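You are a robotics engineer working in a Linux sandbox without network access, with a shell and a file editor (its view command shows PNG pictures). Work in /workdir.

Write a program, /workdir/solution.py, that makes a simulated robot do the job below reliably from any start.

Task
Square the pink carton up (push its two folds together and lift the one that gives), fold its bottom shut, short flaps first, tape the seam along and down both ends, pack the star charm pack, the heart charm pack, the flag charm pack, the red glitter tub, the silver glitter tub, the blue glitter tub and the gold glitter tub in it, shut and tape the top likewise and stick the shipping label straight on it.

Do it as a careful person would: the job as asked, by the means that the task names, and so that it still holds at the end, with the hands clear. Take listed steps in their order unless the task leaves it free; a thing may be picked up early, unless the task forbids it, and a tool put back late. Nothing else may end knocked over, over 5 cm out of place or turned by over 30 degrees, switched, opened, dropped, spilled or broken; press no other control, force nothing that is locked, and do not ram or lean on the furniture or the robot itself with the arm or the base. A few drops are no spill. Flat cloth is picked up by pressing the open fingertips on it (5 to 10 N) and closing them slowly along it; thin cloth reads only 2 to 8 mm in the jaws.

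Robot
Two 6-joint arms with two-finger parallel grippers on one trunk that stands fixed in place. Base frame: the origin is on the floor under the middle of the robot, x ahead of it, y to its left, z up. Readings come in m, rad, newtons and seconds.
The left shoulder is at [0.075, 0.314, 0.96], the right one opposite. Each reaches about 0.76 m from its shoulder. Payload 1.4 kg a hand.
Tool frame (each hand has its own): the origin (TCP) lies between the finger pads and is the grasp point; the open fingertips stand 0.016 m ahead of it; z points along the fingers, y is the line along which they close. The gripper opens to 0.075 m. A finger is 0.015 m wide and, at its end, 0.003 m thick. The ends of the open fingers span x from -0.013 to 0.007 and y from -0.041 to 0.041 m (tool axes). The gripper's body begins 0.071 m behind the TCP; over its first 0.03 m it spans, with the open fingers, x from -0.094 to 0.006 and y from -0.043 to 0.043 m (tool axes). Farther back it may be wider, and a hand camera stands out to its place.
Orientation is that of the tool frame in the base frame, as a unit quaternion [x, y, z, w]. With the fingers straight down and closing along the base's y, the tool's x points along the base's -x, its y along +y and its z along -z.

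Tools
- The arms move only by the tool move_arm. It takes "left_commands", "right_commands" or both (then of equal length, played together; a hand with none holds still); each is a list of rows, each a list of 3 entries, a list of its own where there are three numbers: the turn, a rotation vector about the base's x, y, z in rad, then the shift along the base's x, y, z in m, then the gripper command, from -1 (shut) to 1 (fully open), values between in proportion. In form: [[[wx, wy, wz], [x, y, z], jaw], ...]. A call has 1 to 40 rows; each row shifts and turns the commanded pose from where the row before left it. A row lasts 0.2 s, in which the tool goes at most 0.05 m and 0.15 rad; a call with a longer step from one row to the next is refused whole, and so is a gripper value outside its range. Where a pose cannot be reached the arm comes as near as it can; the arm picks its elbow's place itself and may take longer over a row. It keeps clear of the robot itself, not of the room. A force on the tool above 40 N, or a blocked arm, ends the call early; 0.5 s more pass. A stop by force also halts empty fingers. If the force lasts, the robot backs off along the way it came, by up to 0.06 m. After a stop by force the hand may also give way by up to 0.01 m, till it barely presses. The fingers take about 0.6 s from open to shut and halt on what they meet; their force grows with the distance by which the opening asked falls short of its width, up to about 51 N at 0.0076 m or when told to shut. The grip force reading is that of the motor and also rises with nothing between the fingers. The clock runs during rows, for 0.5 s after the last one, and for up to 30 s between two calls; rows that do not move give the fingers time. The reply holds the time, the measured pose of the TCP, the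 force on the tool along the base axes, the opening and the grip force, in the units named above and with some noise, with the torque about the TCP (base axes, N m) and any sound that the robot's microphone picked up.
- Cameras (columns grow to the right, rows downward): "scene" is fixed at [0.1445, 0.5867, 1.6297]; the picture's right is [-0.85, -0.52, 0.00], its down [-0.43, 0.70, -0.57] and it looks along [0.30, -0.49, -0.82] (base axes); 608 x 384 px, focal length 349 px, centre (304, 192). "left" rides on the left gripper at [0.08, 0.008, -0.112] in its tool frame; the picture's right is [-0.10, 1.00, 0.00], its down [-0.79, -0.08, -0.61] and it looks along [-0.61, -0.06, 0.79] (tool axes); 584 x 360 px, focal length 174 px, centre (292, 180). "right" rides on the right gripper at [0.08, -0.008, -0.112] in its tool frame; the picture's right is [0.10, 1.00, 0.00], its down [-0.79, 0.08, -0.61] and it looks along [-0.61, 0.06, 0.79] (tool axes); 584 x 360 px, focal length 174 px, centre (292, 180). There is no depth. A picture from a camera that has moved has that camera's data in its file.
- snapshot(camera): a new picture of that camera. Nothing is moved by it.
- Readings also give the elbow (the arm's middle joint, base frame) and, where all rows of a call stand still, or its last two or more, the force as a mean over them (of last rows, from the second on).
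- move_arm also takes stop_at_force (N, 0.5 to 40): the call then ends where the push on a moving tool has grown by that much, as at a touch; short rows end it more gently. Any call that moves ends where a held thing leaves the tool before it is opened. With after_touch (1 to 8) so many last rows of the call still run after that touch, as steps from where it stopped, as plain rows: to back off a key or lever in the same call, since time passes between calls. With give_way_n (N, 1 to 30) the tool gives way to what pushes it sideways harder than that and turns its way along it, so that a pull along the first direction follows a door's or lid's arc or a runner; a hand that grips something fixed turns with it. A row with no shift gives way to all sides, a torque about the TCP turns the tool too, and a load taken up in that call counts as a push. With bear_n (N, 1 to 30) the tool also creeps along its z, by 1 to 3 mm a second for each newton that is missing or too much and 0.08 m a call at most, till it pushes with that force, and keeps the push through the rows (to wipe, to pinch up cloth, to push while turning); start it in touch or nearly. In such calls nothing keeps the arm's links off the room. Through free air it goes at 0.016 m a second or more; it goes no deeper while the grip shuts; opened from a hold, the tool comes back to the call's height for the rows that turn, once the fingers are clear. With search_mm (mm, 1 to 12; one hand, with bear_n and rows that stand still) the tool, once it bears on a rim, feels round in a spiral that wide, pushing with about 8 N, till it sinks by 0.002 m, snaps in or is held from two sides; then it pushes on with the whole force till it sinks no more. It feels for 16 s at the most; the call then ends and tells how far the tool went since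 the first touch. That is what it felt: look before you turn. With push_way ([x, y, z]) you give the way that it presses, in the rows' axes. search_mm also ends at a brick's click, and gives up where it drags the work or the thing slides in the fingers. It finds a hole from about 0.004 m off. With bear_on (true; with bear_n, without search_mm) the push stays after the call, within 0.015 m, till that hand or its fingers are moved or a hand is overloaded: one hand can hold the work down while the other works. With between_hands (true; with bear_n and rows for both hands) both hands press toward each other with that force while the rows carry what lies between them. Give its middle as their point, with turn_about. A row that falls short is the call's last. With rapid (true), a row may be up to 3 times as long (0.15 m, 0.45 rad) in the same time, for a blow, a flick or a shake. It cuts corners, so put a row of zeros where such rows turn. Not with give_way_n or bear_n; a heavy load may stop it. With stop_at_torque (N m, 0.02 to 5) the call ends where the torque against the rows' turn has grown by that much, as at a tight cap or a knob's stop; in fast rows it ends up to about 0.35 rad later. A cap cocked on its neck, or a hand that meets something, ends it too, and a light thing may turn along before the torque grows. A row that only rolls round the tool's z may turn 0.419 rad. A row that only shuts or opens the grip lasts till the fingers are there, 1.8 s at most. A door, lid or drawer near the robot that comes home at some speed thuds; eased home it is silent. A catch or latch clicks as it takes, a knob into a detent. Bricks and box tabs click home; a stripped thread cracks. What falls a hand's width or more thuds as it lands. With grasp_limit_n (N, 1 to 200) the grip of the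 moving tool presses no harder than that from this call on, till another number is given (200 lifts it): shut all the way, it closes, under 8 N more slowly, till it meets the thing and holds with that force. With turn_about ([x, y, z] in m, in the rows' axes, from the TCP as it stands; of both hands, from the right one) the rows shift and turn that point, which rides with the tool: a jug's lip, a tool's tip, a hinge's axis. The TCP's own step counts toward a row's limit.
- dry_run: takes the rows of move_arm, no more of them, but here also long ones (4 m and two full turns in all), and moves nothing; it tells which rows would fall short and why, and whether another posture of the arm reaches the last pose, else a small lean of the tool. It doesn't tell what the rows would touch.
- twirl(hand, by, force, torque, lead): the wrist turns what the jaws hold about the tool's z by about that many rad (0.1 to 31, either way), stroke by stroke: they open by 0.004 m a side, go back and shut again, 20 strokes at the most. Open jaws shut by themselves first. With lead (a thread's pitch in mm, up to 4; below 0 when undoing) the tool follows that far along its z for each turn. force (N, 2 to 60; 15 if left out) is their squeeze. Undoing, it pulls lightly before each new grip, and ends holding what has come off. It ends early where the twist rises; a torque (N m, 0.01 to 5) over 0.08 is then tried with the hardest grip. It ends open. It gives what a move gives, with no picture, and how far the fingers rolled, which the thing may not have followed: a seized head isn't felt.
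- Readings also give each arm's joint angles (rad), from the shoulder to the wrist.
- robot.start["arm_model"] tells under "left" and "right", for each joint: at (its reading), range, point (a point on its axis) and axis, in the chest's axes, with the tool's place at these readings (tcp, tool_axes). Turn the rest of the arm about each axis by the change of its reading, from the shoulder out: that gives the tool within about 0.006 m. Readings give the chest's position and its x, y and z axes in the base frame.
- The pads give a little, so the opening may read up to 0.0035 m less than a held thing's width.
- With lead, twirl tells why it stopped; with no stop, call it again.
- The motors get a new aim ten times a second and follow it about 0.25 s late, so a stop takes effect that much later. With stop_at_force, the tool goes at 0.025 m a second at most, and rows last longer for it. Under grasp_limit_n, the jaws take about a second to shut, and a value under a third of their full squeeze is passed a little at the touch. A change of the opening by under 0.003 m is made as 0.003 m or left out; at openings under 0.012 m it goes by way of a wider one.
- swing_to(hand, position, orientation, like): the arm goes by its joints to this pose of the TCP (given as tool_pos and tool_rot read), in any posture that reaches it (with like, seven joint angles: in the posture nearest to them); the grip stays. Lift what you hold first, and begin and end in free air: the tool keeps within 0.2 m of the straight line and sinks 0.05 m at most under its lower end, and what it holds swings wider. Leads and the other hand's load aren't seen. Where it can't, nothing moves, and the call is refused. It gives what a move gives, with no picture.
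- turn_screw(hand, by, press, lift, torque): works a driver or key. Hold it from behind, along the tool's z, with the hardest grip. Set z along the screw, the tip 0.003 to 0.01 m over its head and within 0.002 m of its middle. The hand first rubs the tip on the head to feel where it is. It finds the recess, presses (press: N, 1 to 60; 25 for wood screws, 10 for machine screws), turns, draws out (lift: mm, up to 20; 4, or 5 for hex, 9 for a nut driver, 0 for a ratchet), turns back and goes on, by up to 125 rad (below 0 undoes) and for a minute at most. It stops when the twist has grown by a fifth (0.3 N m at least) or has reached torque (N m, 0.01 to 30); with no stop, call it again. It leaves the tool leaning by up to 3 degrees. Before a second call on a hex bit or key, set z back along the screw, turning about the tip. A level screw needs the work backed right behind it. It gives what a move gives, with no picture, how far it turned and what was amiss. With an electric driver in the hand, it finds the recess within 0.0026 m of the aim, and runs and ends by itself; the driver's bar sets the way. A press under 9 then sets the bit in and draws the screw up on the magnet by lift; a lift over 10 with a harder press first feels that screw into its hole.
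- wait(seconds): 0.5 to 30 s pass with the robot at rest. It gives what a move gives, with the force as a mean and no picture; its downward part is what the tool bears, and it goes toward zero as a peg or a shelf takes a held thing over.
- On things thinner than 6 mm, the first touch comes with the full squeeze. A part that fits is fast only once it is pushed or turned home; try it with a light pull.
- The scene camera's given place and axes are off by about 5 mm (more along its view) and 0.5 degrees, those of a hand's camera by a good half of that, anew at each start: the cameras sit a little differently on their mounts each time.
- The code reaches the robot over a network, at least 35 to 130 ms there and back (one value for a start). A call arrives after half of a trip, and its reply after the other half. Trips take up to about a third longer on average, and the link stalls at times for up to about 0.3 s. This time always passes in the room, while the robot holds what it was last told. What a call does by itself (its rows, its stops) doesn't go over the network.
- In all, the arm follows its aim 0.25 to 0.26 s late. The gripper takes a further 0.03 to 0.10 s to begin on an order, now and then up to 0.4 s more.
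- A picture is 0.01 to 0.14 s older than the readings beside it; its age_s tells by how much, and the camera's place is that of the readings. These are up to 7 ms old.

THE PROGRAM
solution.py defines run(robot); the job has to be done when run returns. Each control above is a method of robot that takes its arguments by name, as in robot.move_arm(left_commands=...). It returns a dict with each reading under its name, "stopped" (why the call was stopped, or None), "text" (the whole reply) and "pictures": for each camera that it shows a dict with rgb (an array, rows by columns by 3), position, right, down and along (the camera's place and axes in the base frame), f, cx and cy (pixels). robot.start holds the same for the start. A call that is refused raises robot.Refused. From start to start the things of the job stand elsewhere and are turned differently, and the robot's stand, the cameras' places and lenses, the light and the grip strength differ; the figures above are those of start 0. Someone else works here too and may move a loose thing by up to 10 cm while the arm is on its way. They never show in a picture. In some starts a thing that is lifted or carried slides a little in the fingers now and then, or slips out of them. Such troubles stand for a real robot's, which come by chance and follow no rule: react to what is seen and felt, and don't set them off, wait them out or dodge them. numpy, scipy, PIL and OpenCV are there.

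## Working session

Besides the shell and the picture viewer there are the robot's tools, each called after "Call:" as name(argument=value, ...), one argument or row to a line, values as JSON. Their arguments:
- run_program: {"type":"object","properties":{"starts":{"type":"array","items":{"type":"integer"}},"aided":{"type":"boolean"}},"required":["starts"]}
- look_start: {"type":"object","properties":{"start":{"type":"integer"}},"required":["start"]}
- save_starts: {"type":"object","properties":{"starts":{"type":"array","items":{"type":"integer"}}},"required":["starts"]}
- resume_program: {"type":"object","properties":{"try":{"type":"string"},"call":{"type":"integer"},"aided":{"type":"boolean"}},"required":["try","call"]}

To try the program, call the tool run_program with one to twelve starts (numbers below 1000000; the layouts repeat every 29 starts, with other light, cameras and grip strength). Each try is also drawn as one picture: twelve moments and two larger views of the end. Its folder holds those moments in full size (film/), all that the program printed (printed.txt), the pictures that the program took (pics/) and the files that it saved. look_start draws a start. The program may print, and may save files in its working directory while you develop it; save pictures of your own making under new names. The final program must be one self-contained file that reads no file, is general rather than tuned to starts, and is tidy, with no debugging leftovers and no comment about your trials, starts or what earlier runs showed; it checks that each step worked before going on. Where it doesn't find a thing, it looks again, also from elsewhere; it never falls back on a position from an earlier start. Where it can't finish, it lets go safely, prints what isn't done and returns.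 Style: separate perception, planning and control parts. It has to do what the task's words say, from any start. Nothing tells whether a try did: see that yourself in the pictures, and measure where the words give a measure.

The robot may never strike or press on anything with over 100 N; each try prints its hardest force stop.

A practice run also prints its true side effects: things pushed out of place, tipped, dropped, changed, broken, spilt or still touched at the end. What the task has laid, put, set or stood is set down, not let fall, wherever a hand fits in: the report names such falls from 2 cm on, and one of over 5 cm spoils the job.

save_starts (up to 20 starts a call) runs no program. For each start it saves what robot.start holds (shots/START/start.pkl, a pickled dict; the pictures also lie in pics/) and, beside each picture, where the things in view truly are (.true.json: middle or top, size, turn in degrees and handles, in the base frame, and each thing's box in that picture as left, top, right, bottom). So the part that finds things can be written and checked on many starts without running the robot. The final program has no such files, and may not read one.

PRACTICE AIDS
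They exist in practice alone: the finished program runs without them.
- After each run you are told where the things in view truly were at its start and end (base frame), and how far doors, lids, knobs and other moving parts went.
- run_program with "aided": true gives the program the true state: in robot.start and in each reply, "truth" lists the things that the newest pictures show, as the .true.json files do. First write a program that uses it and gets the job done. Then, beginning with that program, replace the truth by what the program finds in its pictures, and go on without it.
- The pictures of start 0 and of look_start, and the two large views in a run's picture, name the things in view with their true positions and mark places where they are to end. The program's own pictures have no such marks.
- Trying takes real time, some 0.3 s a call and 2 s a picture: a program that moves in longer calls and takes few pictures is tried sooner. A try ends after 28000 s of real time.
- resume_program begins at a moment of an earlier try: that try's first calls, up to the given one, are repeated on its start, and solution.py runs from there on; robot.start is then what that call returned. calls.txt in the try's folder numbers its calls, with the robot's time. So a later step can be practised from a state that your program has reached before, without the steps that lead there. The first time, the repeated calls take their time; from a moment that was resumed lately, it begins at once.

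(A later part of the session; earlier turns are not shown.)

```bash
cd /workdir; cat prog/g_rig.py prog/h_eyes.py
```

```text
from f_poses import *
from scipy.spatial.transform import Rotation

# ---------------------------------------------------------------------------------------------------------------------
# Control: the two soft arms, moved by true poses and by the forces they are to exert
# ---------------------------------------------------------------------------------------------------------------------

NO_PUSH = np.zeros(3)
OPEN, SHUT = 1.0, -1.0


class Trouble(Exception):
    """A step did not work."""


def expect(condition, complaint):
    if not condition:
        raise Trouble(complaint)


def read_pose(reply, hand):
    return frame(reply[hand + "_tool_pos"], Rotation.from_quat(reply[hand + "_tool_rot"]).as_matrix())


def jaw_for(opening):
    return float(np.clip(opening / 0.0375 - 1, -1, 1))


class Hand:
    """What one hand is told to do: its true pose (aim), its jaw and its push; `sent` is the pose the robot holds."""

    def __init__(self, arm, bias, read, opening):
        self.arm, self.bias, self.trim = arm, bias, np.zeros(6)
        self.aim, self.sent, self.jaw, self.push = bias.true(read), read, jaw_for(opening), NO_PUSH
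        self.lapsed, self.adrift = None, True
        self.carry()

    def carry(self, load=(), weight=0.0, balance=TIP, point=TIP):
        """Declares the spheres round a load, its weight, its centre of mass and the point that pushes."""
        self.load, self.weight, self.balance, self.point = load, weight, balance, point

    def effort(self, T, push):
        """The joint torques that bear the load and exert the push."""
        if not self.weight and not push.any():
            return np.zeros(6)
        q = self.arm.solve(T)[0]
        return self.arm.torques(q, self.point, push) + self.arm.torques(q, self.balance, self.weight * Z)

    def command(self, T, push):
        """The pose to send so that the soft, offset joints come to T under that effort."""
        return self.bias.read(T, self.trim + self.effort(T, push) * (1 / Arm.STIFFNESS + Arm.FLEX))

    def steps(self, rows):
        """The rows of move_arm that lead through the given absolute rows."""
        steps, self.lapsed = [], None
        for sent, self.jaw, self.aim, self.push in rows:
            distance, angle = gap(self.sent, sent)
            sent = blend(self.sent, sent, 1 / max(1, distance / 0.0499, angle / 0.1499))
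            steps.append([rotvec(sent[:3, :3] @ self.sent[:3, :3].T).tolist(),
                          (sent[:3, 3] - self.sent[:3, 3]).tolist(), float(self.jaw)])
            self.sent = sent
        return steps

    def states(self, legs):
        """The (pose, jaw, push) after each leg; a leg is a pose, a jaw value, a push or a tuple of these."""
        states = [(self.aim, self.jaw, self.push)]
        for leg in legs if isinstance(legs, list) else [legs]:
            parts = {np.ndim(part): part for part in (leg if isinstance(leg, tuple) else [leg])}
            pose, jaw, push = states[-1]
            states.append((parts.get(2, pose), parts.get(0, jaw), parts.get(1, NO_PUSH if 2 in parts else push)))
        return states


class Rig:
    """Moves the arms and takes pictures."""

    def __init__(self, robot, biases):
        self.robot, self.now, self.heard = robot, robot.start, ""
        self.hands = {name: Hand(ARMS[name], biases[name], read_pose(self.now, name), self.opening(name)) for name in HANDS}

    def pose(self, name):
        hand = self.hands[name]
        return hand.bias.true(read_pose(self.now, name), -Arm.FLEX * hand.effort(hand.aim, hand.push))

    def aim(self, name):
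        return self.hands[name].aim

    def lag(self, name):
        return self.pose(name)[:3, 3] - self.aim(name)[:3, 3]

    def opening(self, name):
        return self.now[name + "_width"]

    def grips(self, name):
        """Tells whether something keeps the fingers wider than they are told to be."""
        return jaw_for(self.opening(name) - 0.001) > self.hands[name].jaw

    def support(self, name):
        """The force with which a hand is pushed up."""
        return self.now[name + "_contact_force"][2]

    def spheres(self, name, loaded=True):
        return spheres_at(name, self.aim(name), self.opening(name), self.hands[name].load if loaded else ())

    def set_biases(self, biases):
        for name, hand in self.hands.items():
            hand.aim, hand.bias = biases[name].true(hand.bias.read(hand.aim)), biases[name]
            hand.arm.base = hand.bias.arm.base + hand.bias.shift

    def rows(self, plans, speed, turn):
        """Rows (sent pose, jaw, aim, push) for plans with equally many legs, which the hands run in step."""
        rows = {name: [] for name in plans}
        sent = {name: self.hands[name].sent for name in plans}
        for index in range(1, len(next(iter(plans.values())))):
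            count, extra = 1, {}
            for name, states in plans.items():
                hand, (A, _, a), (B, _, b) = self.hands[name], states[index - 1], states[index]
                extra[name] = inv(hand.command(A, a)) @ sent[name]
                fine = [sent[name]] + [hand.command(blend(A, B, s), a + s * (b - a)) for s in (1 / 3, 2 / 3, 1)]
                distance, angle = 3 * np.max(list(map(gap, fine, fine[1:])), 0)
                count = max(count, distance / 0.046, angle / 0.138, *(vec(*gap(A, B)) / vec(speed, turn) / 0.2))
            count = int(np.ceil(count - 1e-6))
            for name, states in plans.items():
                (A, _, a), (B, jaw, b) = states[index - 1], states[index]
                for s in np.arange(1, count + 1) / count:
                    T, push = blend(A, B, s), a + s * (b - a)
                    sent[name] = self.hands[name].command(T, push) @ blend(extra[name], np.eye(4), s)
                    rows[name].append((sent[name], jaw, T, push))
        return rows

    def move(self, legs, speed=0.23, turn=0.69, hold=0):
        """Runs the legs given for each hand, then `hold` rows at rest; raises Trouble if the robot ends them early."""
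        plans = {name: self.hands[name].states(legs[name]) for name in legs}
        if len({len(states) for states in plans.values()}) == 1:
            rows = self.rows(plans, speed, turn)
        else:
            rows = {name: self.rows({name: states}, speed, turn)[name] for name, states in plans.items()}
        count = max(map(len, rows.values())) + hold
        self.play({name: own + own[-1:] * (count - len(own)) for name, own in rows.items()}, count)

    def play(self, rows, count):
        first = 0
        while first < count:
            for name, hand in self.hands.items():
                if name not in rows and hand.lapsed is not None:
                    rows[name] = [hand.lapsed] * count
            commands = {name + "_commands": self.hands[name].steps(rows[name][first:first + 40]) for name in rows}
            self.now = self.robot.move_arm(**commands)
            self.heard += " " + str(self.now.get("heard", ""))
            why = self.now["stopped"] or next((key for key in self.now if "out of reach" in key), "")
            if not why:
                first += 40
                continue
            harmless = "left the tool" in why and not any(len(hand.load) for hand in self.hands.values())
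            for name, hand in self.hands.items():
                if name not in rows:
                    hand.lapsed = (hand.sent, hand.jaw, hand.aim, hand.push)
                elif not harmless:
                    hand.aim, hand.push, hand.trim = self.pose(name), NO_PUSH, np.zeros(6)
                hand.sent, hand.adrift = read_pose(self.now, name), True
            if not harmless:
                raise Trouble("the arm was stopped: " + why)
            row = re.search(r"row (\d+)", why)
            first = min(first + (int(row[1]) - 1 if row else 39), count - 1)

    def correct(self, *names, gain=0.8):
        """Leans the next commands against what the joints lag behind, up to a bounded effort."""
        for name in names:
            hand = self.hands[name]
            lag = hand.arm.solve(hand.aim)[0] - hand.arm.solve(self.pose(name))[0]
            hand.trim = np.clip(hand.trim + gain * lag, -Arm.EFFORT / Arm.STIFFNESS, Arm.EFFORT / Arm.STIFFNESS)

    def relax(self, *names):
        for name in names or HANDS:
            self.hands[name].trim = np.zeros(6)

    def slacken(self):
        """Gives up every push and aim: the hands are to stay where they are."""
        for name, hand in self.hands.items():
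            hand.aim, hand.push, hand.trim, hand.lapsed = self.pose(name), NO_PUSH, np.zeros(6), None

    def track(self, legs, **pace):
        """Moves and then corrects the lag, so that a path of such moves is held under load."""
        self.move(legs, **pace)
        self.correct(*legs)

    def touch_down(self, names, depth):
        """Lowers hands in small steps, each till it is felt to bear on something; tells whether all do within a depth."""
        free = {name: self.support(name) for name in names}
        for _ in range(round(depth / 0.002)):
            self.move({name: shifted(self.aim(name), -0.002 * Z) for name in free})
            free = {name: force for name, force in free.items() if self.support(name) < force + 6}
            if not free:
                return True
        return False

    def anchor(self, name):
        """In free air, makes the pose that the robot holds known again after a stop."""
        hand = self.hands[name]
        if hand.adrift:
            sent = hand.command(hand.aim, NO_PUSH)
            try:
                self.now = self.robot.swing_to(hand=name, position=sent[:3, 3].tolist(),
                                               orientation=Rotation.from_matrix(sent[:3, :3]).as_quat().tolist())
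            except self.robot.Refused:
                return
            hand.sent, hand.lapsed, hand.adrift = sent, None, bool(self.now["stopped"])

    def travel(self, goals, solids, jaw=None):
        """Takes one or both hands to poses in free air, round the solids and each other."""
        self.relax(*goals)
        legs = {}
        for name, goal in goals.items():
            hand, other, goal = self.hands[name], OTHER[name], drawn_in(name, goal)
            expect(room(name, goal) > 0, f"the {name} hand can't reach where it has to go")
            opening = self.opening(name) if jaw is None else (jaw + 1) * 0.0375
            obstacle = self.spheres(other) if other not in goals else None
            legs[name], _ = route(name, hand.aim, goal, solids, opening, hand.load, obstacle)
            if jaw is not None:
                legs[name][0] = (legs[name][0], jaw)
        self.move(legs, hold=1)
        for name in goals:
            self.anchor(name)

    def snapshot(self, camera):
        return self.robot.snapshot(camera=camera)["pictures"][camera]
from g_rig import *

# ---------------------------------------------------------------------------------------------------------------------
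# Looking: moving the cameras to where they can see, and keeping the scene up to date
# ---------------------------------------------------------------------------------------------------------------------

LABEL_AREA = (0.45, -0.2), (0.85, 0.35)


class Eyes:
    def __init__(self, rig, optics):
        self.rig, self.optics, self.scene, self.latest = rig, optics, None, []

    def view(self, camera, hide_loads=True):
        arms = np.vstack([self.rig.spheres(hand, hide_loads) for hand in HANDS if hand != camera])
        return self.optics.view(camera, self.rig.snapshot(camera), self.rig.opening(camera) if camera in HANDS else 0, arms)

    def tour(self, hand, poses, solids):
        views = []
        for T in poses:
            self.rig.travel({hand: T}, solids, OPEN)
            views.append(self.view(hand))
        self.rig.travel({hand: REST[hand]}, solids)
        return views

    def survey(self):
        """Calibrates the arms on the flat carton and finds everything."""
        self.rig.travel(REST, UNSURVEYED, OPEN)
        views = [self.view("scene")]
        for hand, above in zip(HANDS, (OVER_GOODS, OVER_GUN)):
            views += self.tour(hand, [ARMS[hand].pose(vec(*q)) for q in CALIBRATION[hand]] + above, UNSURVEYED)
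        guess = search_carton(views[:1], Carton(vec(0.45, -0.18), -90, 88, standing=False), 0.18, 30)
        carton, agreement = self.optics.calibrate(views, fit_carton(views[:1], guess, 0, 0)[0])
        expect(agreement > 0.7, "the flat carton is not found")
        self.rig.set_biases(self.optics.biases)
        gun = find_gun(views, [0])
        expect(gun is not None, "the tape gun is not found")
        label, score = find_thing(views, LABEL, *LABEL_AREA)
        expect(score > 0.5, "the shipping label is not found")
        front, side = table_edges(views)
        goods = find_goods(views, GOODS, front, [label.place])
        known = [carton.solid(), *Gun.solids(gun), *feeder(label), *(thing.solid() for thing in goods.values())]
        self.scene = Scene(carton, goods, gun, gun, label, front, side, find_clutter(views, front, side, known) + feeder(label))

    def carton(self, guess, hands=HANDS, lean=6.0, loose=()):
        """Looks at the carton with the fixed camera and from the given hands, which go to where they see it well.

        `loose` names the flaps whose angles are to be measured.
        """
        scene = self.scene
        scene.carton, scene.becoming = guess, (scene.carton, *scene.becoming)[:4]
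        self.rig.travel({hand: vantage(hand, guess, scene.solids()) for hand in hands}, scene.solids())
        views = self.latest = [self.view(camera) for camera in ("scene", *hands)]
        doubts = [12 if side in loose else 2 for side in SIDES]
        carton, fit = fit_carton(views, guess, lean, doubts)
        if fit.agreement < 0.75:
            other = fit_carton(views, search_carton(views, guess, 0.12, 30), lean, doubts)
            carton, fit = max((carton, fit), other, key=lambda found: found[1].count)
        for again in (True, False):
            fitted, carton = carton, carton.folded(**{side: flap_angle(views, carton, side, guess.angle(side)) for side in loose})
            if not again or max(abs(np.subtract(carton.flaps, fitted.flaps))) < 9:
                break
            carton, fit = fit_carton(views, carton, lean, 2)
        expect(fit.agreement > 0.45, "the carton is not seen as it should be")
        scene.carton, scene.becoming = carton, ()
        self.follow_goods()
        return carton

    def carton_anew(self, hands):
        """Finds the carton wherever it has got to, in whichever of its possible shapes."""
        scene = self.scene
        self.rig.travel({hand: REST[hand] for hand in hands}, scene.solids() + [shape.solid() for shape in scene.becoming])
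        views = [self.view(camera) for camera in ("scene", *hands)]
        found = [fit_carton(views, guess, 12, [12 if side in shape.loose() else 1 for side in SIDES])
                 for shape in (scene.carton, *scene.becoming) for guess in (shape, search_carton(views, shape, 0.12, 45))]
        best = max(found, key=lambda option: option[1].count * option[1].agreement)[0]
        self.carton(best, hands, lean=8, loose=best.loose())

    def glance(self, *hands):
        """The carton as seen from where the hands are now, or None if it isn't about where it was."""
        self.latest = [self.view(camera) for camera in ("scene", *hands)]
        carton, fit = fit_carton(self.latest, self.scene.carton, 0, 3)
        return carton if fit.agreement > 0.38 else None

    def follow_goods(self):
        """Notes where goods near the carton now stand if the latest views show them moved; tells whether any were."""
        scene, moved = self.scene, False
        views = [view.without(scene.carton.parts()) for view in self.latest]
        for kind, thing in list(scene.goods.items()):
            taken = [other.place for other in (scene.label, *scene.goods.values()) if other is not thing]
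            near = clearance(footprint(thing), scene.working_room()) < 0.11 and not thing.fallen
            if near and find_thing(views, kind, thing.place - 0.02, thing.place + 0.02, taken)[1] < 0.55:
                seen, score = find_thing(views, kind, thing.place - 0.1, thing.place + 0.1, taken)
                if score > 0.72:
                    scene.goods[kind], moved = seen, True
        return moved

    def check_unmoved(self, *hands):
        """Makes sure, before the hands touch the carton, that it and the goods near it still stand where they did."""
        carton = self.glance(*hands)
        expect(carton is not None and np.linalg.norm(carton.place - self.scene.carton.place) < 0.012, "the carton has been moved")
        expect(not self.follow_goods(), "some of the goods have been moved")

    def goods(self, kinds):
        """Looks for goods whose place is not known: on the table, in the open carton, and lastly for any that have fallen over."""
        def lost():
            return [kind for kind in kinds if kind in scene.missing()]

        scene = self.scene
        for kind in kinds:
            scene.goods.pop(kind, None)
        self.rig.travel(REST, scene.solids())
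        views = [self.view("scene")]
        tall = scene.carton.parts() + [solid.corners() for solid in scene.clutter if solid.corners()[:, 2].max() > TABLE + 0.15]
        for hand, poses in (("left", OVER_GOODS), ("right", [vantage("right", scene.carton, scene.solids())])):
            views += self.tour(hand, [T for T in poses if merit(hand, [T], scene.solids(), 0.075) > 0.5], scene.solids())
            taken = [thing.place for thing in (scene.label, *scene.goods.values(), *scene.decoys)]
            for thing in find_goods([view.without(tall) for view in views], lost(), scene.front, taken).values():
                scene.recognise(thing)
            if not lost():
                return
        if scene.carton.floored and scene.carton.standing:
            scene.packed += tuple(self.inside(lost()))
        for kind in lost():
            scene.goods[kind] = self.fallen(kind, views)

    def fallen(self, kind, views):
        """A thing that lies on the table in a way in which it isn't recognised, as a hand sees it from above."""
        scene = self.scene
        known = scene.solids("table")[len(STAND):]
        for place, _ in find_lumps(views, vec(scene.front + 0.005, -0.35), vec(scene.front + 0.42, scene.side - 0.005), known)[:3]:
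            hand, T = overhead(place, scene.solids())
            low = np.maximum(place - 0.07, (scene.front + 0.005, -1))
            for found in find_lumps(self.tour(hand, [T], scene.solids()), low, place + 0.07, known):
                if np.linalg.norm(found[0] - place) < 0.035:
                    return Thing(kind, *found, fallen=True)
        raise Trouble(f"the {kind.name} is not found")

    def inside(self, kinds):
        """Those of the goods that are seen to stand in the open carton."""
        carton, solids = self.scene.carton, self.scene.solids()
        self.rig.travel({"left": REST["left"], "right": over_carton("right", carton, solids)}, solids, OPEN)
        taken = [Stowage.way(carton, kind)[-1][:2, 3] for kind in self.scene.packed]
        views, span = [self.view("right")], vec(0.07, 0.1)
        return [kind for kind in kinds if find_thing(views, kind, carton.place - span, carton.place + span, taken, TABLE + Stowage.FLOOR)[1] > 0.55]

    def thing(self, hand, thing):
        """A thing as a hand above it sees it: about where it was, unless it plainly stands farther off; or None."""
        if thing.fallen:
            return thing
        views, taken = [self.view(hand)], [other.place for other in self.scene.goods.values() if other.kind != thing.kind]
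        seen, score = find_thing(views, thing.kind, thing.place - 0.02, thing.place + 0.02, taken)
        if score < 0.75 and (moved := find_thing(views, thing.kind, thing.place - 0.11, thing.place + 0.11, taken))[1] > 0.8:
            seen, score = moved
        turn = wrap(seen.yaw - thing.yaw, thing.kind.symmetry) if thing.kind.symmetry else 0.0
        return replace(seen, yaw=thing.yaw + turn) if score > 0.52 else None

    def gun(self, guess):
        """Looks at the gun under the right hand, and farther round if it isn't there."""
        seen = gun_near([self.view("right")], guess)
        self.scene.gun = self.lost_gun() if seen is None else seen
        expect(Gun.attitude(self.scene.gun) == Gun.attitude(guess), "the tape gun has fallen over")

    def lost_gun(self):
        """The pose of the gun, wherever and however it lies, as it is seen from all round and then from above."""
        solids = self.scene.solids()
        views = [self.view("scene"), *self.tour("right", ROUND_GUN + OVER_GUN[:1], solids)]
        G = find_gun(views, Gun.ATTITUDES)
        if G is not None:
            hand, T = overhead(apply(G, Gun.GRIP)[:2], solids + Gun.solids(G))
            G = find_gun(views + self.tour(hand, [T], solids + Gun.solids(G)), Gun.ATTITUDES)
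        expect(G is not None, "the tape gun is not found")
        return G

    def label(self):
        """Looks closely at the label on its feeder, and farther round if it isn't there."""
        scene = self.scene
        target = vec(*scene.label.place, TABLE + LABEL.height)
        options = [eye(target, 0.23, pointing(yaw, pitch)) for pitch in (30, 40, 50) for yaw in (-15, -30)]
        self.rig.travel({"left": max(options, key=lambda T: merit("left", [T], scene.solids(), 0.075))}, scene.solids(), OPEN)
        label, score = find_thing([self.view("left")], LABEL, scene.label.place - 0.02, scene.label.place + 0.02)
        if score < 0.5:
            label, score = find_thing([self.view("scene"), *self.tour("left", OVER_GOODS, scene.solids())], LABEL, *LABEL_AREA)
        expect(score > 0.5, "the shipping label is not found")
        scene.label = label

    def label_on_feeder(self):
        """Tells whether the left hand, which is above the dark feeder, still sees white on it."""
        view, label = self.view("left"), self.scene.label
        rgb, seen = view.lookup(apply(upright(label.place, wrap(label.yaw, 180)), grid((0, -0.022), (0.04, 0.024), LABEL.height, 0.004)))
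        return seen.any() and (rgb[seen].min(1) > 0.7 * view.table_grey()).mean() > 0.5

    def label_on(self, carton):
        """The label on the carton's top as the latest views of the carton show it, or None."""
        place = Sticker.place(carton)[:3, 3]
        label, score = find_thing(self.latest, LABEL, place[:2] - 0.02, place[:2] + 0.02, base=place[2] - LABEL.height)
        return label if score > 0.5 else None
```

```bash
cd /workdir; cat prog/i_carry.py
```

```text
from h_eyes import *

# ---------------------------------------------------------------------------------------------------------------------
# Control: taking things up and setting them down
# ---------------------------------------------------------------------------------------------------------------------


class Worker:
    """What all the skills share: the arms, the cameras and what is known of the table."""

    def __init__(self, rig, eyes):
        self.rig, self.eyes = rig, eyes

    @property
    def scene(self):
        return self.eyes.scene

    def go(self, goals, jaw=None):
        self.rig.travel(goals, self.scene.solids(), jaw)
        self.rig.correct(*goals)

    def descend(self, hand, T):
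        """Lowers a hand to a pose, or till it is felt to bear on something; returns how far above the pose it has stayed."""
        rig = self.rig
        rig.track({hand: blend(T, hover(T), 0.35)}, speed=0.15)
        free = rig.support(hand)
        rig.move({hand: shifted(T, 0.005 * Z)}, speed=0.06)
        if rig.support(hand) > free + 12:
            return rig.pose(hand)[2, 3] - T[2, 3]
        rig.correct(hand)
        rig.move({hand: T}, speed=0.04)
        return 0.0

    def grip(self, hand, jaw, low, high, what):
        self.rig.move({hand: jaw}, hold=3)
        expect(low < self.rig.opening(hand) < high, f"the {hand} hand missed {what}")

    def let_go(self, hand, jaw, away):
        self.rig.hands[hand].carry()
        self.rig.relax(hand)
        self.rig.move({hand: jaw}, hold=2)
        self.rig.move({hand: away}, speed=0.15)

    def back_off(self, keep):
        """Draws both hands back from their work; fingers that grip something open first, but for those that are to keep it."""
        rig = self.rig
        rig.slacken()
        for hand in HANDS:
            if hand not in keep and rig.grips(hand):
                rig.move({hand: jaw_for(rig.opening(hand) + 0.02)}, hold=2)
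        top = TABLE + 0.1 if self.scene is None else self.scene.carton.solid().corners()[:, 2].max() + 0.04
        for hands in (HANDS, HANDS[:1], HANDS[1:]):
            with suppress(Trouble):
                rig.move({hand: retreat(hand, rig.aim(hand), top) for hand in hands}, speed=0.08)
                if hands == HANDS:
                    return


class Porter(Worker):
    """Carries the goods about. `burden` is the hand, the thing as it stood and the grasp, while one is held."""

    burden = None

    def take(self, hand, kind, choose):
        """Lifts a thing in the grasp that choose(thing) gives; returns the thing as it stood, and the grasp.

        One that isn't made out in the hand's shadow is taken where a second look from farther off confirms it.
        """
        confirmed = None
        for _ in range(4):
            thing = self.scene.goods[kind]
            T, value = choose(thing)
            expect(value > BRUSHING, f"the {kind.name} can't be reached")
            self.go({hand: hover(T)}, jaw_for(opening_for(thing)))
            seen = self.eyes.thing(hand, thing) or confirmed
            if seen is None:
                self.eyes.goods([kind])
                expect(kind in self.scene.goods, f"the {kind.name} is no longer on the table")
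                confirmed = self.scene.goods[kind] if np.linalg.norm(self.scene.goods[kind].place - thing.place) < 0.012 else None
                continue
            self.scene.goods[kind] = seen
            if np.linalg.norm(seen.place - thing.place) < 0.015 and abs(seen.yaw - thing.yaw) < 12:
                break
        else:
            raise Trouble(f"the {kind.name} is not where it was seen")
        T = upright(seen.place, seen.yaw) @ inv(upright(thing.place, thing.yaw)) @ T
        if self.descend(hand, T) > 0.006:
            self.scene.clutter += fingertips(T, opening_for(seen))
            raise Trouble(f"something is in the way of the fingers at the {kind.name}")
        del self.scene.goods[kind]
        for width in seen.widths():
            self.rig.move({hand: jaw_for(width - 0.0055)}, hold=3)
            if self.rig.grips(hand):
                break
        expect(self.rig.grips(hand) and self.rig.opening(hand) < width + 0.006, f"the {hand} hand missed the {kind.name}")
        self.rig.hands[hand].carry([(0, 0, 0.002, 1.3 * kind.half)], 0.3)
        self.burden = hand, seen, T
        self.rig.move({hand: blend(T, hover(T), 0.7)}, speed=0.15)
        return seen, T

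    def unload(self):
        """Makes sure that the thing is still in the fingers as these are about to let it go."""
        hand, thing, _ = self.burden
        expect(self.rig.grips(hand), f"the {thing.kind.name} has slipped out")
        self.rig.hands[hand].carry()
        self.burden = None

    def set_down(self, hand, thing, T):
        self.go({hand: blend(T, hover(T), 0.7)})
        expect(self.descend(hand, T) < 0.011, f"something is in the way of the {thing.kind.name}")
        self.unload()
        self.scene.goods[thing.kind] = thing
        self.let_go(hand, jaw_for(opening_for(thing)), hover(T))
        seen = self.eyes.thing(hand, thing)
        if seen is None:
            self.eyes.goods([thing.kind])
        else:
            self.scene.goods[thing.kind] = seen

    def take_stock(self):
        """The hands that still hold a thing. One that has slipped out over the open carton has dropped into it."""
        if self.burden and not self.rig.grips(self.burden[0]):
            (hand, thing, _), carton = self.burden, self.scene.carton
            self.rig.hands[hand].carry()
            self.burden = None
            if carton.floored and (abs(apply(inv(carton.frame()), self.rig.pose(hand)[:3, 3])[:2]) < vec(LONG, SHORT) / 2).all():
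                self.scene.packed += (thing.kind,)
        return [self.burden[0]] if self.burden else []

    def reach_for(self, kind, keep_out, nested):
        """The hand that can take a thing, once any other goods that hinder it are out of the way; else None."""
        scene, thing = self.scene, self.scene.goods[kind]
        for without in ([kind], GOODS)[:2 - nested]:
            options = {hand: best_grasp(hand, thing, scene.solids("table", *without)) for hand in HANDS}
            hand = "left" if options["left"][1] > 0.35 else max(HANDS, key=lambda name: options[name][1])
            if options[hand][1] > (BRUSHING if without is GOODS else 0):
                break
        else:
            return None
        if without is GOODS:
            needed = swept(hand, [options[hand][0]], opening_for(thing))
            for other in list(scene.goods.values()):
                if other.kind != kind and clearance(footprint(other), needed) < 0:
                    self.shift(other.kind, other.place, keep_out + needed, nested=True)
        return hand if best_grasp(hand, thing, scene.solids("table", kind))[1] > BRUSHING else None

    def shift(self, kind, wanted, keep_out, fits=lambda thing: 1.0, nested=False):
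        """Sets a thing down on the table as near as can be to the place wanted; tells whether any place fitted."""
        scene, hand = self.scene, self.reach_for(kind, keep_out, nested)
        thing, solids = scene.goods[kind], scene.solids("table", kind)
        places = free_places(thing, scene, wanted, keep_out)
        if hand is None or best_release(hand, thing, best_grasp(hand, thing, solids)[0], places, solids, fits)[0] is None:
            return False
        self.go({OTHER[hand]: REST[OTHER[hand]]})
        thing, T = self.take(hand, kind, lambda thing: best_grasp(hand, thing, scene.solids("table", kind)))
        there, release = best_release(hand, thing, T, places, solids, fits)
        self.set_down(hand, *((thing, T) if there is None else (there, release)))
        return True

    def put_by(self, kind, keep_out):
        """Sets a thing down behind the handover, where it is easily got at later."""
        return self.shift(kind, self.scene.handover() + [0.13, 0.05], keep_out, partial(access, scene=self.scene))

    def clear(self, keep_out, *but):
        """Moves the goods out of the given solids, the leftmost first, as far as that can be done."""
        for _ in range(2 * len(GOODS)):
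            inside = [thing for thing in self.scene.goods.values() if thing.kind not in but and clearance(footprint(thing), keep_out) < 0]
            if not any(self.put_by(thing.kind, keep_out) for thing in sorted(inside, key=lambda thing: -thing.place[1])):
                break

    def hand_over(self, kind, keep_out, fits):
        """Clears the handover and sets a thing down there, in two goes if one grasp won't do."""
        spot = self.scene.handover()
        self.clear(keep_out + [Solid(upright(spot, 0), (-0.1, -0.08, 0), (0.065, 0.07, 0.1))], kind)
        if not self.shift(kind, spot, keep_out, fits) and self.shift(kind, spot, keep_out):
            self.shift(kind, spot, keep_out, fits)

    def make_room(self, keep_out):
        """Moves the goods out of the way, and also those that the standing carton would cut off."""
        scene = self.scene
        for kind, thing in list(scene.goods.items()):
            if all(best_grasp(hand, thing, STAND + scene.clutter)[1] < BRUSHING for hand in HANDS):
                scene.decoys += (scene.goods.pop(kind),)
        if scene.missing():
            self.eyes.goods(scene.missing())
        self.clear(keep_out)
        for kind in GOODS:
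            thing = scene.goods[kind]
            if (access(thing, scene) < 0.26 or clearance(footprint(thing), keep_out) < 0) and not self.put_by(kind, keep_out):
                self.hand_over(kind, keep_out, partial(access, scene=scene))
        expect(min(clearance(footprint(thing), keep_out) for thing in scene.goods.values()) > -0.015, "the goods stay in the way")


class Gunner(Worker):
    """Handles the tape gun with the right hand.

    `held` is the tool's pose in the gun's frame; `berth` is where the gun is kept between its uses.
    """

    held = berth = None

    @staticmethod
    def lies_at(G, place, distance, angle):
        return np.less(gap(G, place), (distance, np.radians(angle))).all()

    def take(self, grip):
        scene = self.scene
        width = Gun.WIDTH if abs(grip[1, 1]) > 0.5 else Gun.THICKNESS
        for _ in range(4):
            before = scene.gun
            self.go({"right": hover(before @ grip)}, jaw_for(width + 0.037))
            self.eyes.gun(before)
            if self.lies_at(scene.gun, before, 0.015, 15):
                break
        else:
            raise Trouble("the tape gun is not where it was seen")
        seen = scene.gun
        if gap(self.rig.aim("right"), hover(seen @ grip))[0] > 0.03:
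            self.go({"right": hover(seen @ grip)}, jaw_for(width + 0.037))
        expect(self.descend("right", seen @ grip) < 0.009, "something is in the way of the fingers at the tape gun")
        self.grip("right", SHUT, width - 0.006, width + 0.005, "the tape gun")
        self.hold(grip @ frame((inv(seen @ grip) @ self.rig.pose("right"))[:3, 3] * [1, 0, 1]))
        scene.gun, scene.home = None, seen if self.berth is None else scene.home
        if self.berth is None or not self.lies_at(seen, self.berth, 0.03, 20):
            self.berth = seen
        self.rig.move({"right": shifted(seen @ grip, 0.04 * Z)}, speed=0.1)

    def hold(self, held, share=1.0):
        self.held = held
        self.rig.hands["right"].carry(Gun.spheres(inv(held)), share * Gun.WEIGHT, *apply(inv(held), [Gun.BALANCE, Gun.ROLLER]))

    def take_for_taping(self, keep_out):
        """Takes the gun up the other way round, after turning it on the table if it doesn't lie handily for that."""
        if gun_merit(self.scene.gun, TAPING, self.scene) < 0.3:
            berth = gun_berth(self.scene, keep_out, taping=True)
            expect(berth is not None, "there is no room to turn the tape gun")
            self.carry_to(berth)
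        self.take(gun_grip(TAPING))

    def holds(self):
        return self.rig.opening("right") > Gun.WIDTH - 0.006

    def take_stock(self):
        """The hands that still hold the gun."""
        if self.held is not None and not self.holds():
            self.rig.hands["right"].carry()
            self.held = None
        return [] if self.held is None else ["right"]

    def gauge(self):
        """Sees with the hand's own camera just how the gun sits in the fingers."""
        expect(self.holds(), "the tape gun has slipped out")
        view = self.eyes.view("right")
        T = view.pose @ inv(self.rig.hands["right"].bias.mount)
        G = gun_in_hand(view, T @ inv(self.held))
        expect(G is not None, "the tape gun has turned in the fingers")
        self.hold(inv(G) @ T)

    def lower(self, G):
        """Lets the table take over the gun's weight; returns the hand's pose."""
        T = G @ self.held
        self.go({"right": first_in_reach("right", shifted(T, 0.04 * Z), shifted(backed(T, 0.02), 0.015 * Z))})
        self.rig.track({"right": shifted(T, 0.012 * Z)}, speed=0.08)
        self.hold(self.held, 0.4)
        self.rig.move({"right": T}, speed=0.03, hold=1)
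        self.hold(self.held, 0.0)
        self.rig.relax("right")
        self.rig.move({"right": T})
        self.held, self.scene.gun, self.berth = None, G, G
        return T

    def put(self, G):
        T = self.lower(G)
        self.let_go("right", jaw_for(0.06), first_in_reach("right", hover(T), shifted(backed(T, 0.045), 0.02 * Z), backed(T, 0.05)))
        self.eyes.gun(G)

    def carry_to(self, goal):
        """Lays the gun in a pose, changing the grip on the way if need be."""
        for _ in range(6):
            if best_way(self.scene.gun, self.scene)[1] < BRUSHING:
                self.swing()
                continue
            G = stopover(goal, self.scene)
            expect(G is not None, "there is no room to turn the tape gun")
            self.take(gun_grip(best_way(G, self.scene)[0]))
            self.put(G)
            if G is goal:
                return
        raise Trouble("the tape gun can't be brought to its place")

    def put_back(self):
        for _ in range(3):
            if self.lies_at(self.scene.gun, self.scene.home, 0.02, 12):
                return
            self.carry_to(self.scene.home)
        raise Trouble("the tape gun is not back in its place")

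    def lay_aside(self, keep_out):
        """Lays the gun out of the way; if it can be done, so that it is ready for taping."""
        berth = gun_berth(self.scene, keep_out, taping=True)
        berth = gun_berth(self.scene, keep_out, taping=False) if berth is None else berth
        expect(berth is not None, "there is no room for the tape gun")
        self.carry_to(berth)

    def make_room(self, keep_out, slack=0.0):
        if clearance(Gun.spheres(self.scene.gun), keep_out) < -slack:
            self.lay_aside(keep_out)

    def swing(self):
        """Draws the handle of a gun that can't be taken as it lies round toward the robot."""
        arc, value = swinging(self.scene)
        expect(value > BRUSHING, "the tape gun can't be got at")
        self.go({"right": hover(arc[0])}, SHUT)
        self.descend("right", arc[0])
        for T in arc[1:]:
            self.rig.track({"right": T}, speed=0.08)
        self.let_go("right", SHUT, [blend(*arc[-2:], 0.6), hover(blend(*arc[-2:], 0.6))])
        self.scene.gun = self.eyes.lost_gun()

    def tip(self, plan):
        self.take(plan.grip)
        self.lower(plan.rest @ plan.lean)
        self.let_go("right", jaw_for(Tipping.OPENING), plan.release(plan.rest)[1:])
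        self.scene.gun = self.eyes.lost_gun()

    def retrieve(self, keep_out):
        """If the gun has fallen, finds it, gets it to lie right and lays it out of the way."""
        scene = self.scene
        if scene.gun is not None and Gun.attitude(scene.gun) == 0:
            return
        scene.gun = self.eyes.lost_gun()
        for _ in range(8):
            if Gun.attitude(scene.gun) == 0:
                return self.lay_aside(keep_out)
            plan = Tipping(scene)
            if plan.rest is None:
                self.swing()
            else:
                self.tip(plan)
        raise Trouble("the tape gun doesn't come to lie right")
```

```bash
cd /workdir; sed -n 1,330p prog/f_poses.py
```

```text
from e_routes import *

# ---------------------------------------------------------------------------------------------------------------------
# Planning: where the hands look from, and where things are put
# ---------------------------------------------------------------------------------------------------------------------

REST = {hand: frame((0.3, 0.42 * SIDE[hand], 0.98), pointing(0, 20)) for hand in HANDS}
# Joint values that show the flat carton under widely different turns of each wrist joint.
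CALIBRATION = {"left": [(0.72, -0.03, 2.58, -0.67, 1.26, -1.58), (0.38, -0.25, 2.28, 0.17, 0.86, -0.66),
                        (0.14, 0.72, 1.28, 1.02, 0.6, 0.34), (1.02, 0.94, 1.03, 0.26, 1.57, 1.59),
                        (0.5, 0.13, 2.58, -0.6, 1.26, 1.69), (1.03, 0.69, 0.9, 1.17, 2.18, 0.06),
                        (1.14, 1.27, 0.67, 0.06, 2.15, -0.92)],
               "right": [(-0.32, 0.02, 2.58, -0.75, 1.69, -1.56), (-0.66, 0.07, 2.07, 0.48, 1.0, -0.82),
                         (-0.91, 0.63, 1.66, 0.93, 0.44, -0.46), (-0.12, 0.66, 1.41, 1.22, 1.03, 0.39),
                         (1.06, 0.61, 1.61, 0.93, 2.56, -0.74), (0.86, 0.36, 1.88, 0.77, 2.56, 1.1),
                         (0.6, 0.0, 2.57, -0.64, 1.84, 1.56)]}
OVER_GOODS = [frame((x, 0.12, z), pointing(0, pitch)) for x, z, pitch in ((0.32, 0.92, 0), (0.46, 0.92, 12), (0.56, 0.93, 26))]
OVER_GUN = [frame((x, -0.56, 0.95), pointing(-20, pitch)) for x, pitch in ((0.36, 8), (0.5, 24))]
ROUND_GUN = [frame((x, y, 0.99), pointing(yaw, 32)) for x, y, yaw in ((0.45, -0.34, -20), (0.4, -0.66, -15))]
UNSURVEYED = FURNITURE + [Solid(frame(), (0.2, -1, 0), (1, 1, 0.83)), Solid(frame(), (0.6, -0.6, 0), (1, 0.1, 1.05))]
HOVER = 0.07 * Z
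BRUSHING = -0.6
ACROSS, PACKING, SLANT = -85.0, -78.0, -40.0


@dataclass
class Scene:
    """What is known of the table. `goods` holds what stands on it; `gun` is None while it is in the hand.

    `home` is where the gun belongs, `becoming` holds the other shapes that the carton may have while it is being
    worked on, and `decoys` what was taken for goods but is out of all reach.
    """

    carton: Carton
    goods: dict
    gun: np.ndarray
    home: np.ndarray
    label: Thing
    front: float
    side: float
    clutter: list
    packed: tuple = ()
    becoming: tuple = ()
    decoys: tuple = ()

    def solids(self, *without):
        """All obstacles but the named ones."""
        named = {"table": [TABLE_TOP], "carton": [self.carton.solid()], "gun": [] if self.gun is None else Gun.solids(self.gun)}
        named.update((kind, [thing.solid()]) for kind, thing in self.goods.items())
        return STAND + self.clutter + [solid for name in named if name not in without for solid in named[name]]

    def bench(self):
        """The place, within reach of both hands, at which the carton is worked on."""
        return vec(np.clip(self.front + 0.17, 0.445, 0.5), -0.165)

    def on_bench(self):
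        return np.linalg.norm(self.carton.place - self.bench()) < 0.06

    def stood(self, carton):
        """The carton as it is to be stood. Without a floor it creeps away and turns a little while its flaps are folded."""
        place, yaw = (self.bench(), PACKING) if carton.floored else (np.minimum(self.bench(), 0.485), ACROSS + 4.5)
        return Carton(place, yaw, carton.lean, floored=carton.floored).folded(right=-20)

    def handover(self):
        """The place beside the carton at which the left hand sets goods down for the right one."""
        return vec(max(0.38, self.front + 0.06), 0.085)

    def working_room(self):
        """What the carton sweeps as it is turned round and over."""
        return [Solid(upright(self.bench(), 0), (-x, -y, 0), (x, y, 0.2)) for x, y in ((0.15, 0.13), (0.09, 0.165))]

    def recognise(self, thing):
        """Notes one of the goods, which may so far have been taken for clutter."""
        self.goods[thing.kind] = thing
        self.clutter = [solid for solid in self.clutter
                        if solid.distance(vec(*thing.place, TABLE + 0.02)) > 0 or (solid.high - solid.low).max() > 0.105]

    def missing(self):
        return [kind for kind in GOODS if kind not in self.goods and kind not in self.packed]


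def room(hand, *poses):
    return min(ARMS[hand].solve(T)[1] for T in poses)


def spheres_at(hand, T, opening, load=()):
    return balls(hand, ARMS[hand].solve(T)[0], opening, load)


def swept(hand, poses, opening):
    """Boxes round those parts of a hand that come down among the things on the table."""
    low = [ball for T in poses for ball in spheres_at(hand, T, opening) if ball[2] - ball[3] < TABLE + 0.075]
    return [Solid(frame(ball[:3]), -ball[3] - vec(0, 0, 0.012), (ball[3], ball[3], 0.1)) for ball in low]


def fingertips(T, opening):
    """Small obstacles that keep the fingertips from where they are in a pose."""
    return [Solid(T @ frame(TIP + side * opening / 2 * Y), [-0.002] * 3, [0.002] * 3) for side in (1, -1)]


def merit(hand, poses, solids, opening, enough=0.012):
    """How comfortable poses are: 1 when they are well within reach and clear of the solids, under 0 when they are not.

    Down to BRUSHING, only the generous wrapping of the hand is in the way, not the hand itself.
    """
    reach = room(hand, *poses) / 0.25 - 0.2
    if reach < 0:
        return reach - 10
    free = min(clearance(spheres_at(hand, T, opening), solids) for T in poses) / enough + 0.4
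    return min(reach, 1) * np.interp(free, [0, 1, 2.5], [0, 0.93, 1]) if free > 0 else free


def eye(target, distance, R):
    """The pose in which a hand's camera sees a point from a distance, clear of its own fingers."""
    return frame(np.asarray(target) - R @ (vec(0.08, 0, -0.112) + distance * vec(-sin(12), 0, cos(12))), R)


def vantage(hand, carton, solids):
    """A pose from which a hand sees the whole carton from its own side."""
    target = np.vstack(carton.parts()).mean(0)
    options = [eye(target, distance, pointing(-SIDE[hand] * yaw, pitch))
               for distance in (0.38, 0.42, 0.34) for pitch in (35, 45, 25) for yaw in (60, 50, 70, 40)]
    return max(options, key=lambda T: merit(hand, [T], solids, 0.075, 0.02))


def past_far_end(carton, solids):
    """A pose from which the right hand sees the far wall of the shut carton."""
    target = apply(carton.frame(), (LONG / 2 + 0.08, 0, -0.03))
    options = [eye(target, distance, pointing(yaw, pitch, -20)) for yaw in (90, 80, 70) for distance in (0.21, 0.25) for pitch in (35, 45, 25)]
    return max(options, key=lambda T: min(merit("right", [T], solids, 0.075, 0.02), 0.8))


def overhead(place, solids):
    """The hand, and its pose, that sees a place on the table best from nearly straight above."""
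    options = [(hand, eye(vec(*place, TABLE), 0.25, pointing(-SIDE[hand] * yaw, pitch)))
               for pitch in (12, 22, 32, 42) for hand in HANDS for yaw in (15, 45, -15, -35)]
    return max(options, key=lambda option: min(merit(option[0], option[1:], solids, 0.075), 0.6))


def over_carton(hand, carton, solids):
    """A pose from which a hand sees the floor of the open carton."""
    options = [eye(vec(*carton.place, TABLE), distance, pointing(-SIDE[hand] * yaw, pitch))
               for distance in (0.38, 0.35) for pitch in (5, 12, 20) for yaw in (12, 40, 70)]
    return max(options, key=lambda T: merit(hand, [T], solids, 0.075))


def first_in_reach(hand, *poses):
    """The first of the poses that a hand reaches with some room, else the one that it comes nearest to."""
    return max(poses, key=lambda T: min(room(hand, T), 0.08))


def drawn_in(hand, T):
    """A pose in free air, brought a little nearer to the shoulder if it is at the very end of the arm's reach."""
    inward = unit(ARMS[hand].base - backed(T, 0.2)[:3, 3])
    return next((pose for pose in (shifted(T, way * inward) for way in (0, 0.006, 0.012, 0.018)) if room(hand, pose) > 0.1), T)


def retreat(hand, T, top):
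    """Poses that take a hand back from where it works, and up to a height if it reaches that."""
    back = first_in_reach(hand, *(shifted(backed(T, 0.025), vec(-nearer, 0, 0.015)) for nearer in (0, 0.015, 0.03)))
    rise = np.clip(top - back[2, 3], 0.03, 0.2)
    options = [shifted(backed(back, farther), share * rise * Z) for share in (1, 0.6, 0.3) for farther in (0, 0.04)]
    return [pose for pose in (back, next((pose for pose in options if room(hand, pose) > 0.05), back)) if room(hand, pose) > 0] or [T]


def opening_for(thing):
    return min(max(thing.widths()) + 0.024, 0.075)


def hover(T):
    """Above a grasp, and for a slanting one somewhat nearer."""
    return shifted(T, HOVER - 0.02 * T[:3, 2] * [1, 1, 0])


def comfort(hand, thing, T, solids):
    return merit(hand, [T, hover(T)], solids, opening_for(thing))


def best_grasp(hand, thing, solids):
    """The most comfortable way to take a thing from above by two opposite sides, and its merit.

    Far things are taken with the hand slanting, nearer than by their middle, and if need be a little askew.
    """
    yaws = sorted(thing.yaws(), key=lambda yaw: abs(yaw + 25 * SIDE[hand]))
    best = -np.inf, None
    for pitch, askew, worth in ((12, 0, 1), (0, 0, 1), (24, 0, 1), (-15, 0, 1), (36, 0, 0.95), (44, 0, 0.9), (50, 0, 0.8),
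                                (50, 12, 0.5), (50, -12, 0.5), (52, 0, 0.25), (52, 12, 0.2), (52, -12, 0.2)):
        short = (thing.kind.half - 0.016) * np.interp(pitch, [44, 50, 52], [0, 1, 2.2])
        height = np.interp(pitch, [50, 52], [0.0225, 0.025])
        for yaw in yaws:
            if best[0] < worth:
                T = upright(thing.place, yaw + askew) @ frame((-short, 0, height), pointing(0, pitch))
                value = comfort(hand, thing, T, solids)
                best = max(best, (min(value, value * worth), T), key=lambda option: option[0])
    return best[::-1]


def best_release(hand, thing, grasp, places, solids, fits):
    """Where among the places a thing held in a grasp is best set down: the thing as it then stands, and the pose."""
    held, best = inv(upright(thing.place, thing.yaw)) @ grasp, (0.0, None, None)
    for rank, place in enumerate(places):
        worth = 1 - 0.5 * rank / len(places)
        for turn in (0, 15, -15, 30, -30, 45, -45, 60, -60):
            there, T = replace(thing, place=place, yaw=thing.yaw + turn), upright(place, thing.yaw + turn) @ held
            if best[0] < worth and (value := worth * comfort(hand, there, T, solids)) > best[0]:
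                best = max(best, (value * fits(there), there, T), key=lambda option: option[0])
    return best[1:]


def stowing_grasp(thing, solids):
    """The best grasp in which the right hand leans over a thing nearly as it has to inside the carton, and its merit."""
    best = -np.inf, None
    for slack, worth in ((0, 1), (6, 0.8), (-6, 0.8), (11, 0.5), (-11, 0.5)):
        for yaw in thing.yaws():
            if best[0] < worth:
                T = upright(thing.place, yaw) @ frame(Stowage.grip(thing.kind) * Z, pointing(0, slack - Stowage.SLOTS[thing.kind][3]))
                value = comfort("right", thing, T, solids)
                best = max(best, (min(value, value * worth), T), key=lambda option: option[0])
    return best[::-1]


def access(thing, scene):
    """The merit with which a thing can be taken once the carton stands open for packing."""
    solids = STAND + scene.clutter + [Carton(scene.bench(), PACKING, floored=True).folded(near=-27, far=-27).solid()]
    value = best_grasp("left", thing, solids)[1]
    return value if value > 0.3 else max(value, stowing_grasp(thing, solids)[1])


def footprint(thing):
    return np.array([[*thing.place, TABLE + 0.02, thing.kind.half * (1.3 if thing.kind.symmetry else 1)]])


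def free_places(thing, scene, wanted, keep_out):
    """Places on the table with room round them, from the nearest to the one wanted on."""
    places = grid((scene.front + 0.06, -0.1), (scene.front + 0.37, scene.side - 0.045), TABLE + 0.02, 0.015).reshape(-1, 3)
    size = footprint(thing)[0, 3]
    free = np.min([solid.distance(places) for solid in scene.solids("table", thing.kind)], 0) - size
    allowed = np.min([solid.distance(places) for solid in keep_out], 0) > size + 0.008
    cost = np.linalg.norm(places[:, :2] - wanted, axis=1) + 10 * (0.03 - free).clip(0)
    return [places[k, :2] for k in np.argsort(cost) if allowed[k] and free[k] > 0.01][:80]


# Ways of taking the gun, as a turn about the roll's axis and a pitch. For taping the camera is over the roll.
TAPING = (180, -28)
WAYS = ((0, 15), (0, 28), (0, 0), (0, 42), (0, 51), TAPING, (180, -10), (180, 15))
ALL_ROUND = range(0, 360, 15)


def gun_grip(way):
    """The tool in the gun's frame."""
    return frame(Gun.GRIP, pointing(*way))


def gun_merit(G, way, scene):
    T = G @ gun_grip(way)
    return merit("right", [T, hover(T)], scene.solids("table", "gun"), 0.06)


def best_way(goal, scene):
    """The most comfortable way to carry the gun to a pose in one go, and its merit."""
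    return max(((way, min(gun_merit(G, way, scene) for G in (scene.gun, goal))) for way in WAYS), key=lambda option: option[1])


def link(G, scene):
    """A judge of how comfortably the gun is carried between this pose and another."""
    merits = {way: gun_merit(G, way, scene) for way in WAYS}
    merits[max(merits, key=merits.get)] = 1.0
    return lambda other: max(min(here, gun_merit(other, way, scene)) for way, here in merits.items() if here > 0.1)


def gun_place(scene, keep_out, judge, yaws, roll=0):
    """The pose on the table, out of the way and not far from where the gun lies, that a judge likes best; or None."""
    dispenser = Solid(upright((scene.front + 0.27, scene.home[1, 3] - 0.15), 0), (0, -1, 0), (1, 0, 0.1))
    lying = frame(-Gun.GRIP * [1, 1, 0]) @ Gun.lying(roll)
    poses = np.array([upright((scene.front + x, y), yaw) @ lying
                      for x, y, yaw in itertools.product(np.arange(0.03, 0.2, 0.02), np.arange(-0.8, -0.42, 0.02), yaws)])
    spheres = np.array([Gun.spheres(G) for G in poses])
    solids, bearing_parts = scene.solids("table", "gun") + keep_out + [dispenser], spheres[:, :None if roll else 4]
    free = np.min([(solid.distance(spheres[..., :3]) - spheres[..., 3]).min(1) for solid in solids], 0)
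    on_table = (bearing_parts[..., 0] > scene.front + 0.025).all(1) & (bearing_parts[..., 1] > -0.81).all(1)
    worths = on_table * np.minimum(free / 0.03, 1 - 0.3 * np.linalg.norm(poses[:, :3, 3] - scene.gun[:3, 3], axis=1))
    best = 0.1, None
    for k in np.argsort(-worths):
        if worths[k] > 1.05 * best[0]:
            best = max(best, (worths[k] * judge(poses[k]), poses[k]), key=lambda option: option[0])
    return best[1]


def gun_berth(scene, keep_out, taping):
    """A place for the gun out of the way, and if asked for, handy for taking it up for taping; or None."""
    def handy(G):
        value = gun_merit(G, TAPING, scene)
        return value if value < 0.1 else min(value, max(reached(G), 0.25))

    reached = link(scene.gun, scene)
    return gun_place(scene, keep_out, handy if taping else reached, range(-10, 60, 5))


def stopover(goal, scene):
    """Where the gun is to be laid next on its way to a pose: there, if one grip will do."""
    if best_way(goal, scene)[1] > BRUSHING:
        return goal
    first, second = link(scene.gun, scene), link(goal, scene)
    return gun_place(scene, [], lambda G: min(first(G), second(G)), ALL_ROUND)


def swinging(scene):
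    """The arc on which the right hand's shut fingertips best swing the gun's handle round toward the robot, and its merit."""
    def behind(point):
        def pose(pitch):
            return fingertip((*point[:2], TABLE + 0.011), pointing(bearing(point - ARMS["right"].base), pitch))

        return pose(least_pitch("right", lambda pitch: hover(pose(pitch)), 26, 0.15))

    G, solids, options = scene.gun, scene.solids("table", "gun"), []
    hub, nearer = apply(G, Gun.HUB), -np.sign(wrap(bearing(G[:, 0]) + 30))
    wedged = min(clearance(Gun.spheres(G)[:3], solids), 0)
    for (sense, worth), along, angle in itertools.product(((nearer, 1), (-nearer, 0.3)), (-0.12, -0.09), (64, 48, 32)):
        turned = [frame(hub, rot(Z, sense * part)) @ frame(-hub) @ G for part in range(-16, angle + 1, 16)]
        arc = [behind(apply(H, (along, Gun.GRIP[1], 0))) for H in turned]
        value = min(merit("right", arc + [hover(arc[0])], solids, 0), *(clearance(Gun.spheres(H)[3:], solids) / 0.012 + 0.4 for H in turned[2:]))
        shoving = wedged - min(clearance(Gun.spheres(H)[:3], solids) for H in turned[2:])
        options.append((arc, min(value, value * worth * angle / 64 * np.interp(shoving, [0, 0.025], [1, 0.05]))))
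    return max(options, key=lambda option: option[1])


class Tipping:
    """How a fallen gun is got nearer to lying right: it is taken by the handle, rolled about that, and let tip over.

    `grip` is the tool in the gun's frame, `rest` the pose in which the gun is to end, or None if there is no room for that.
```

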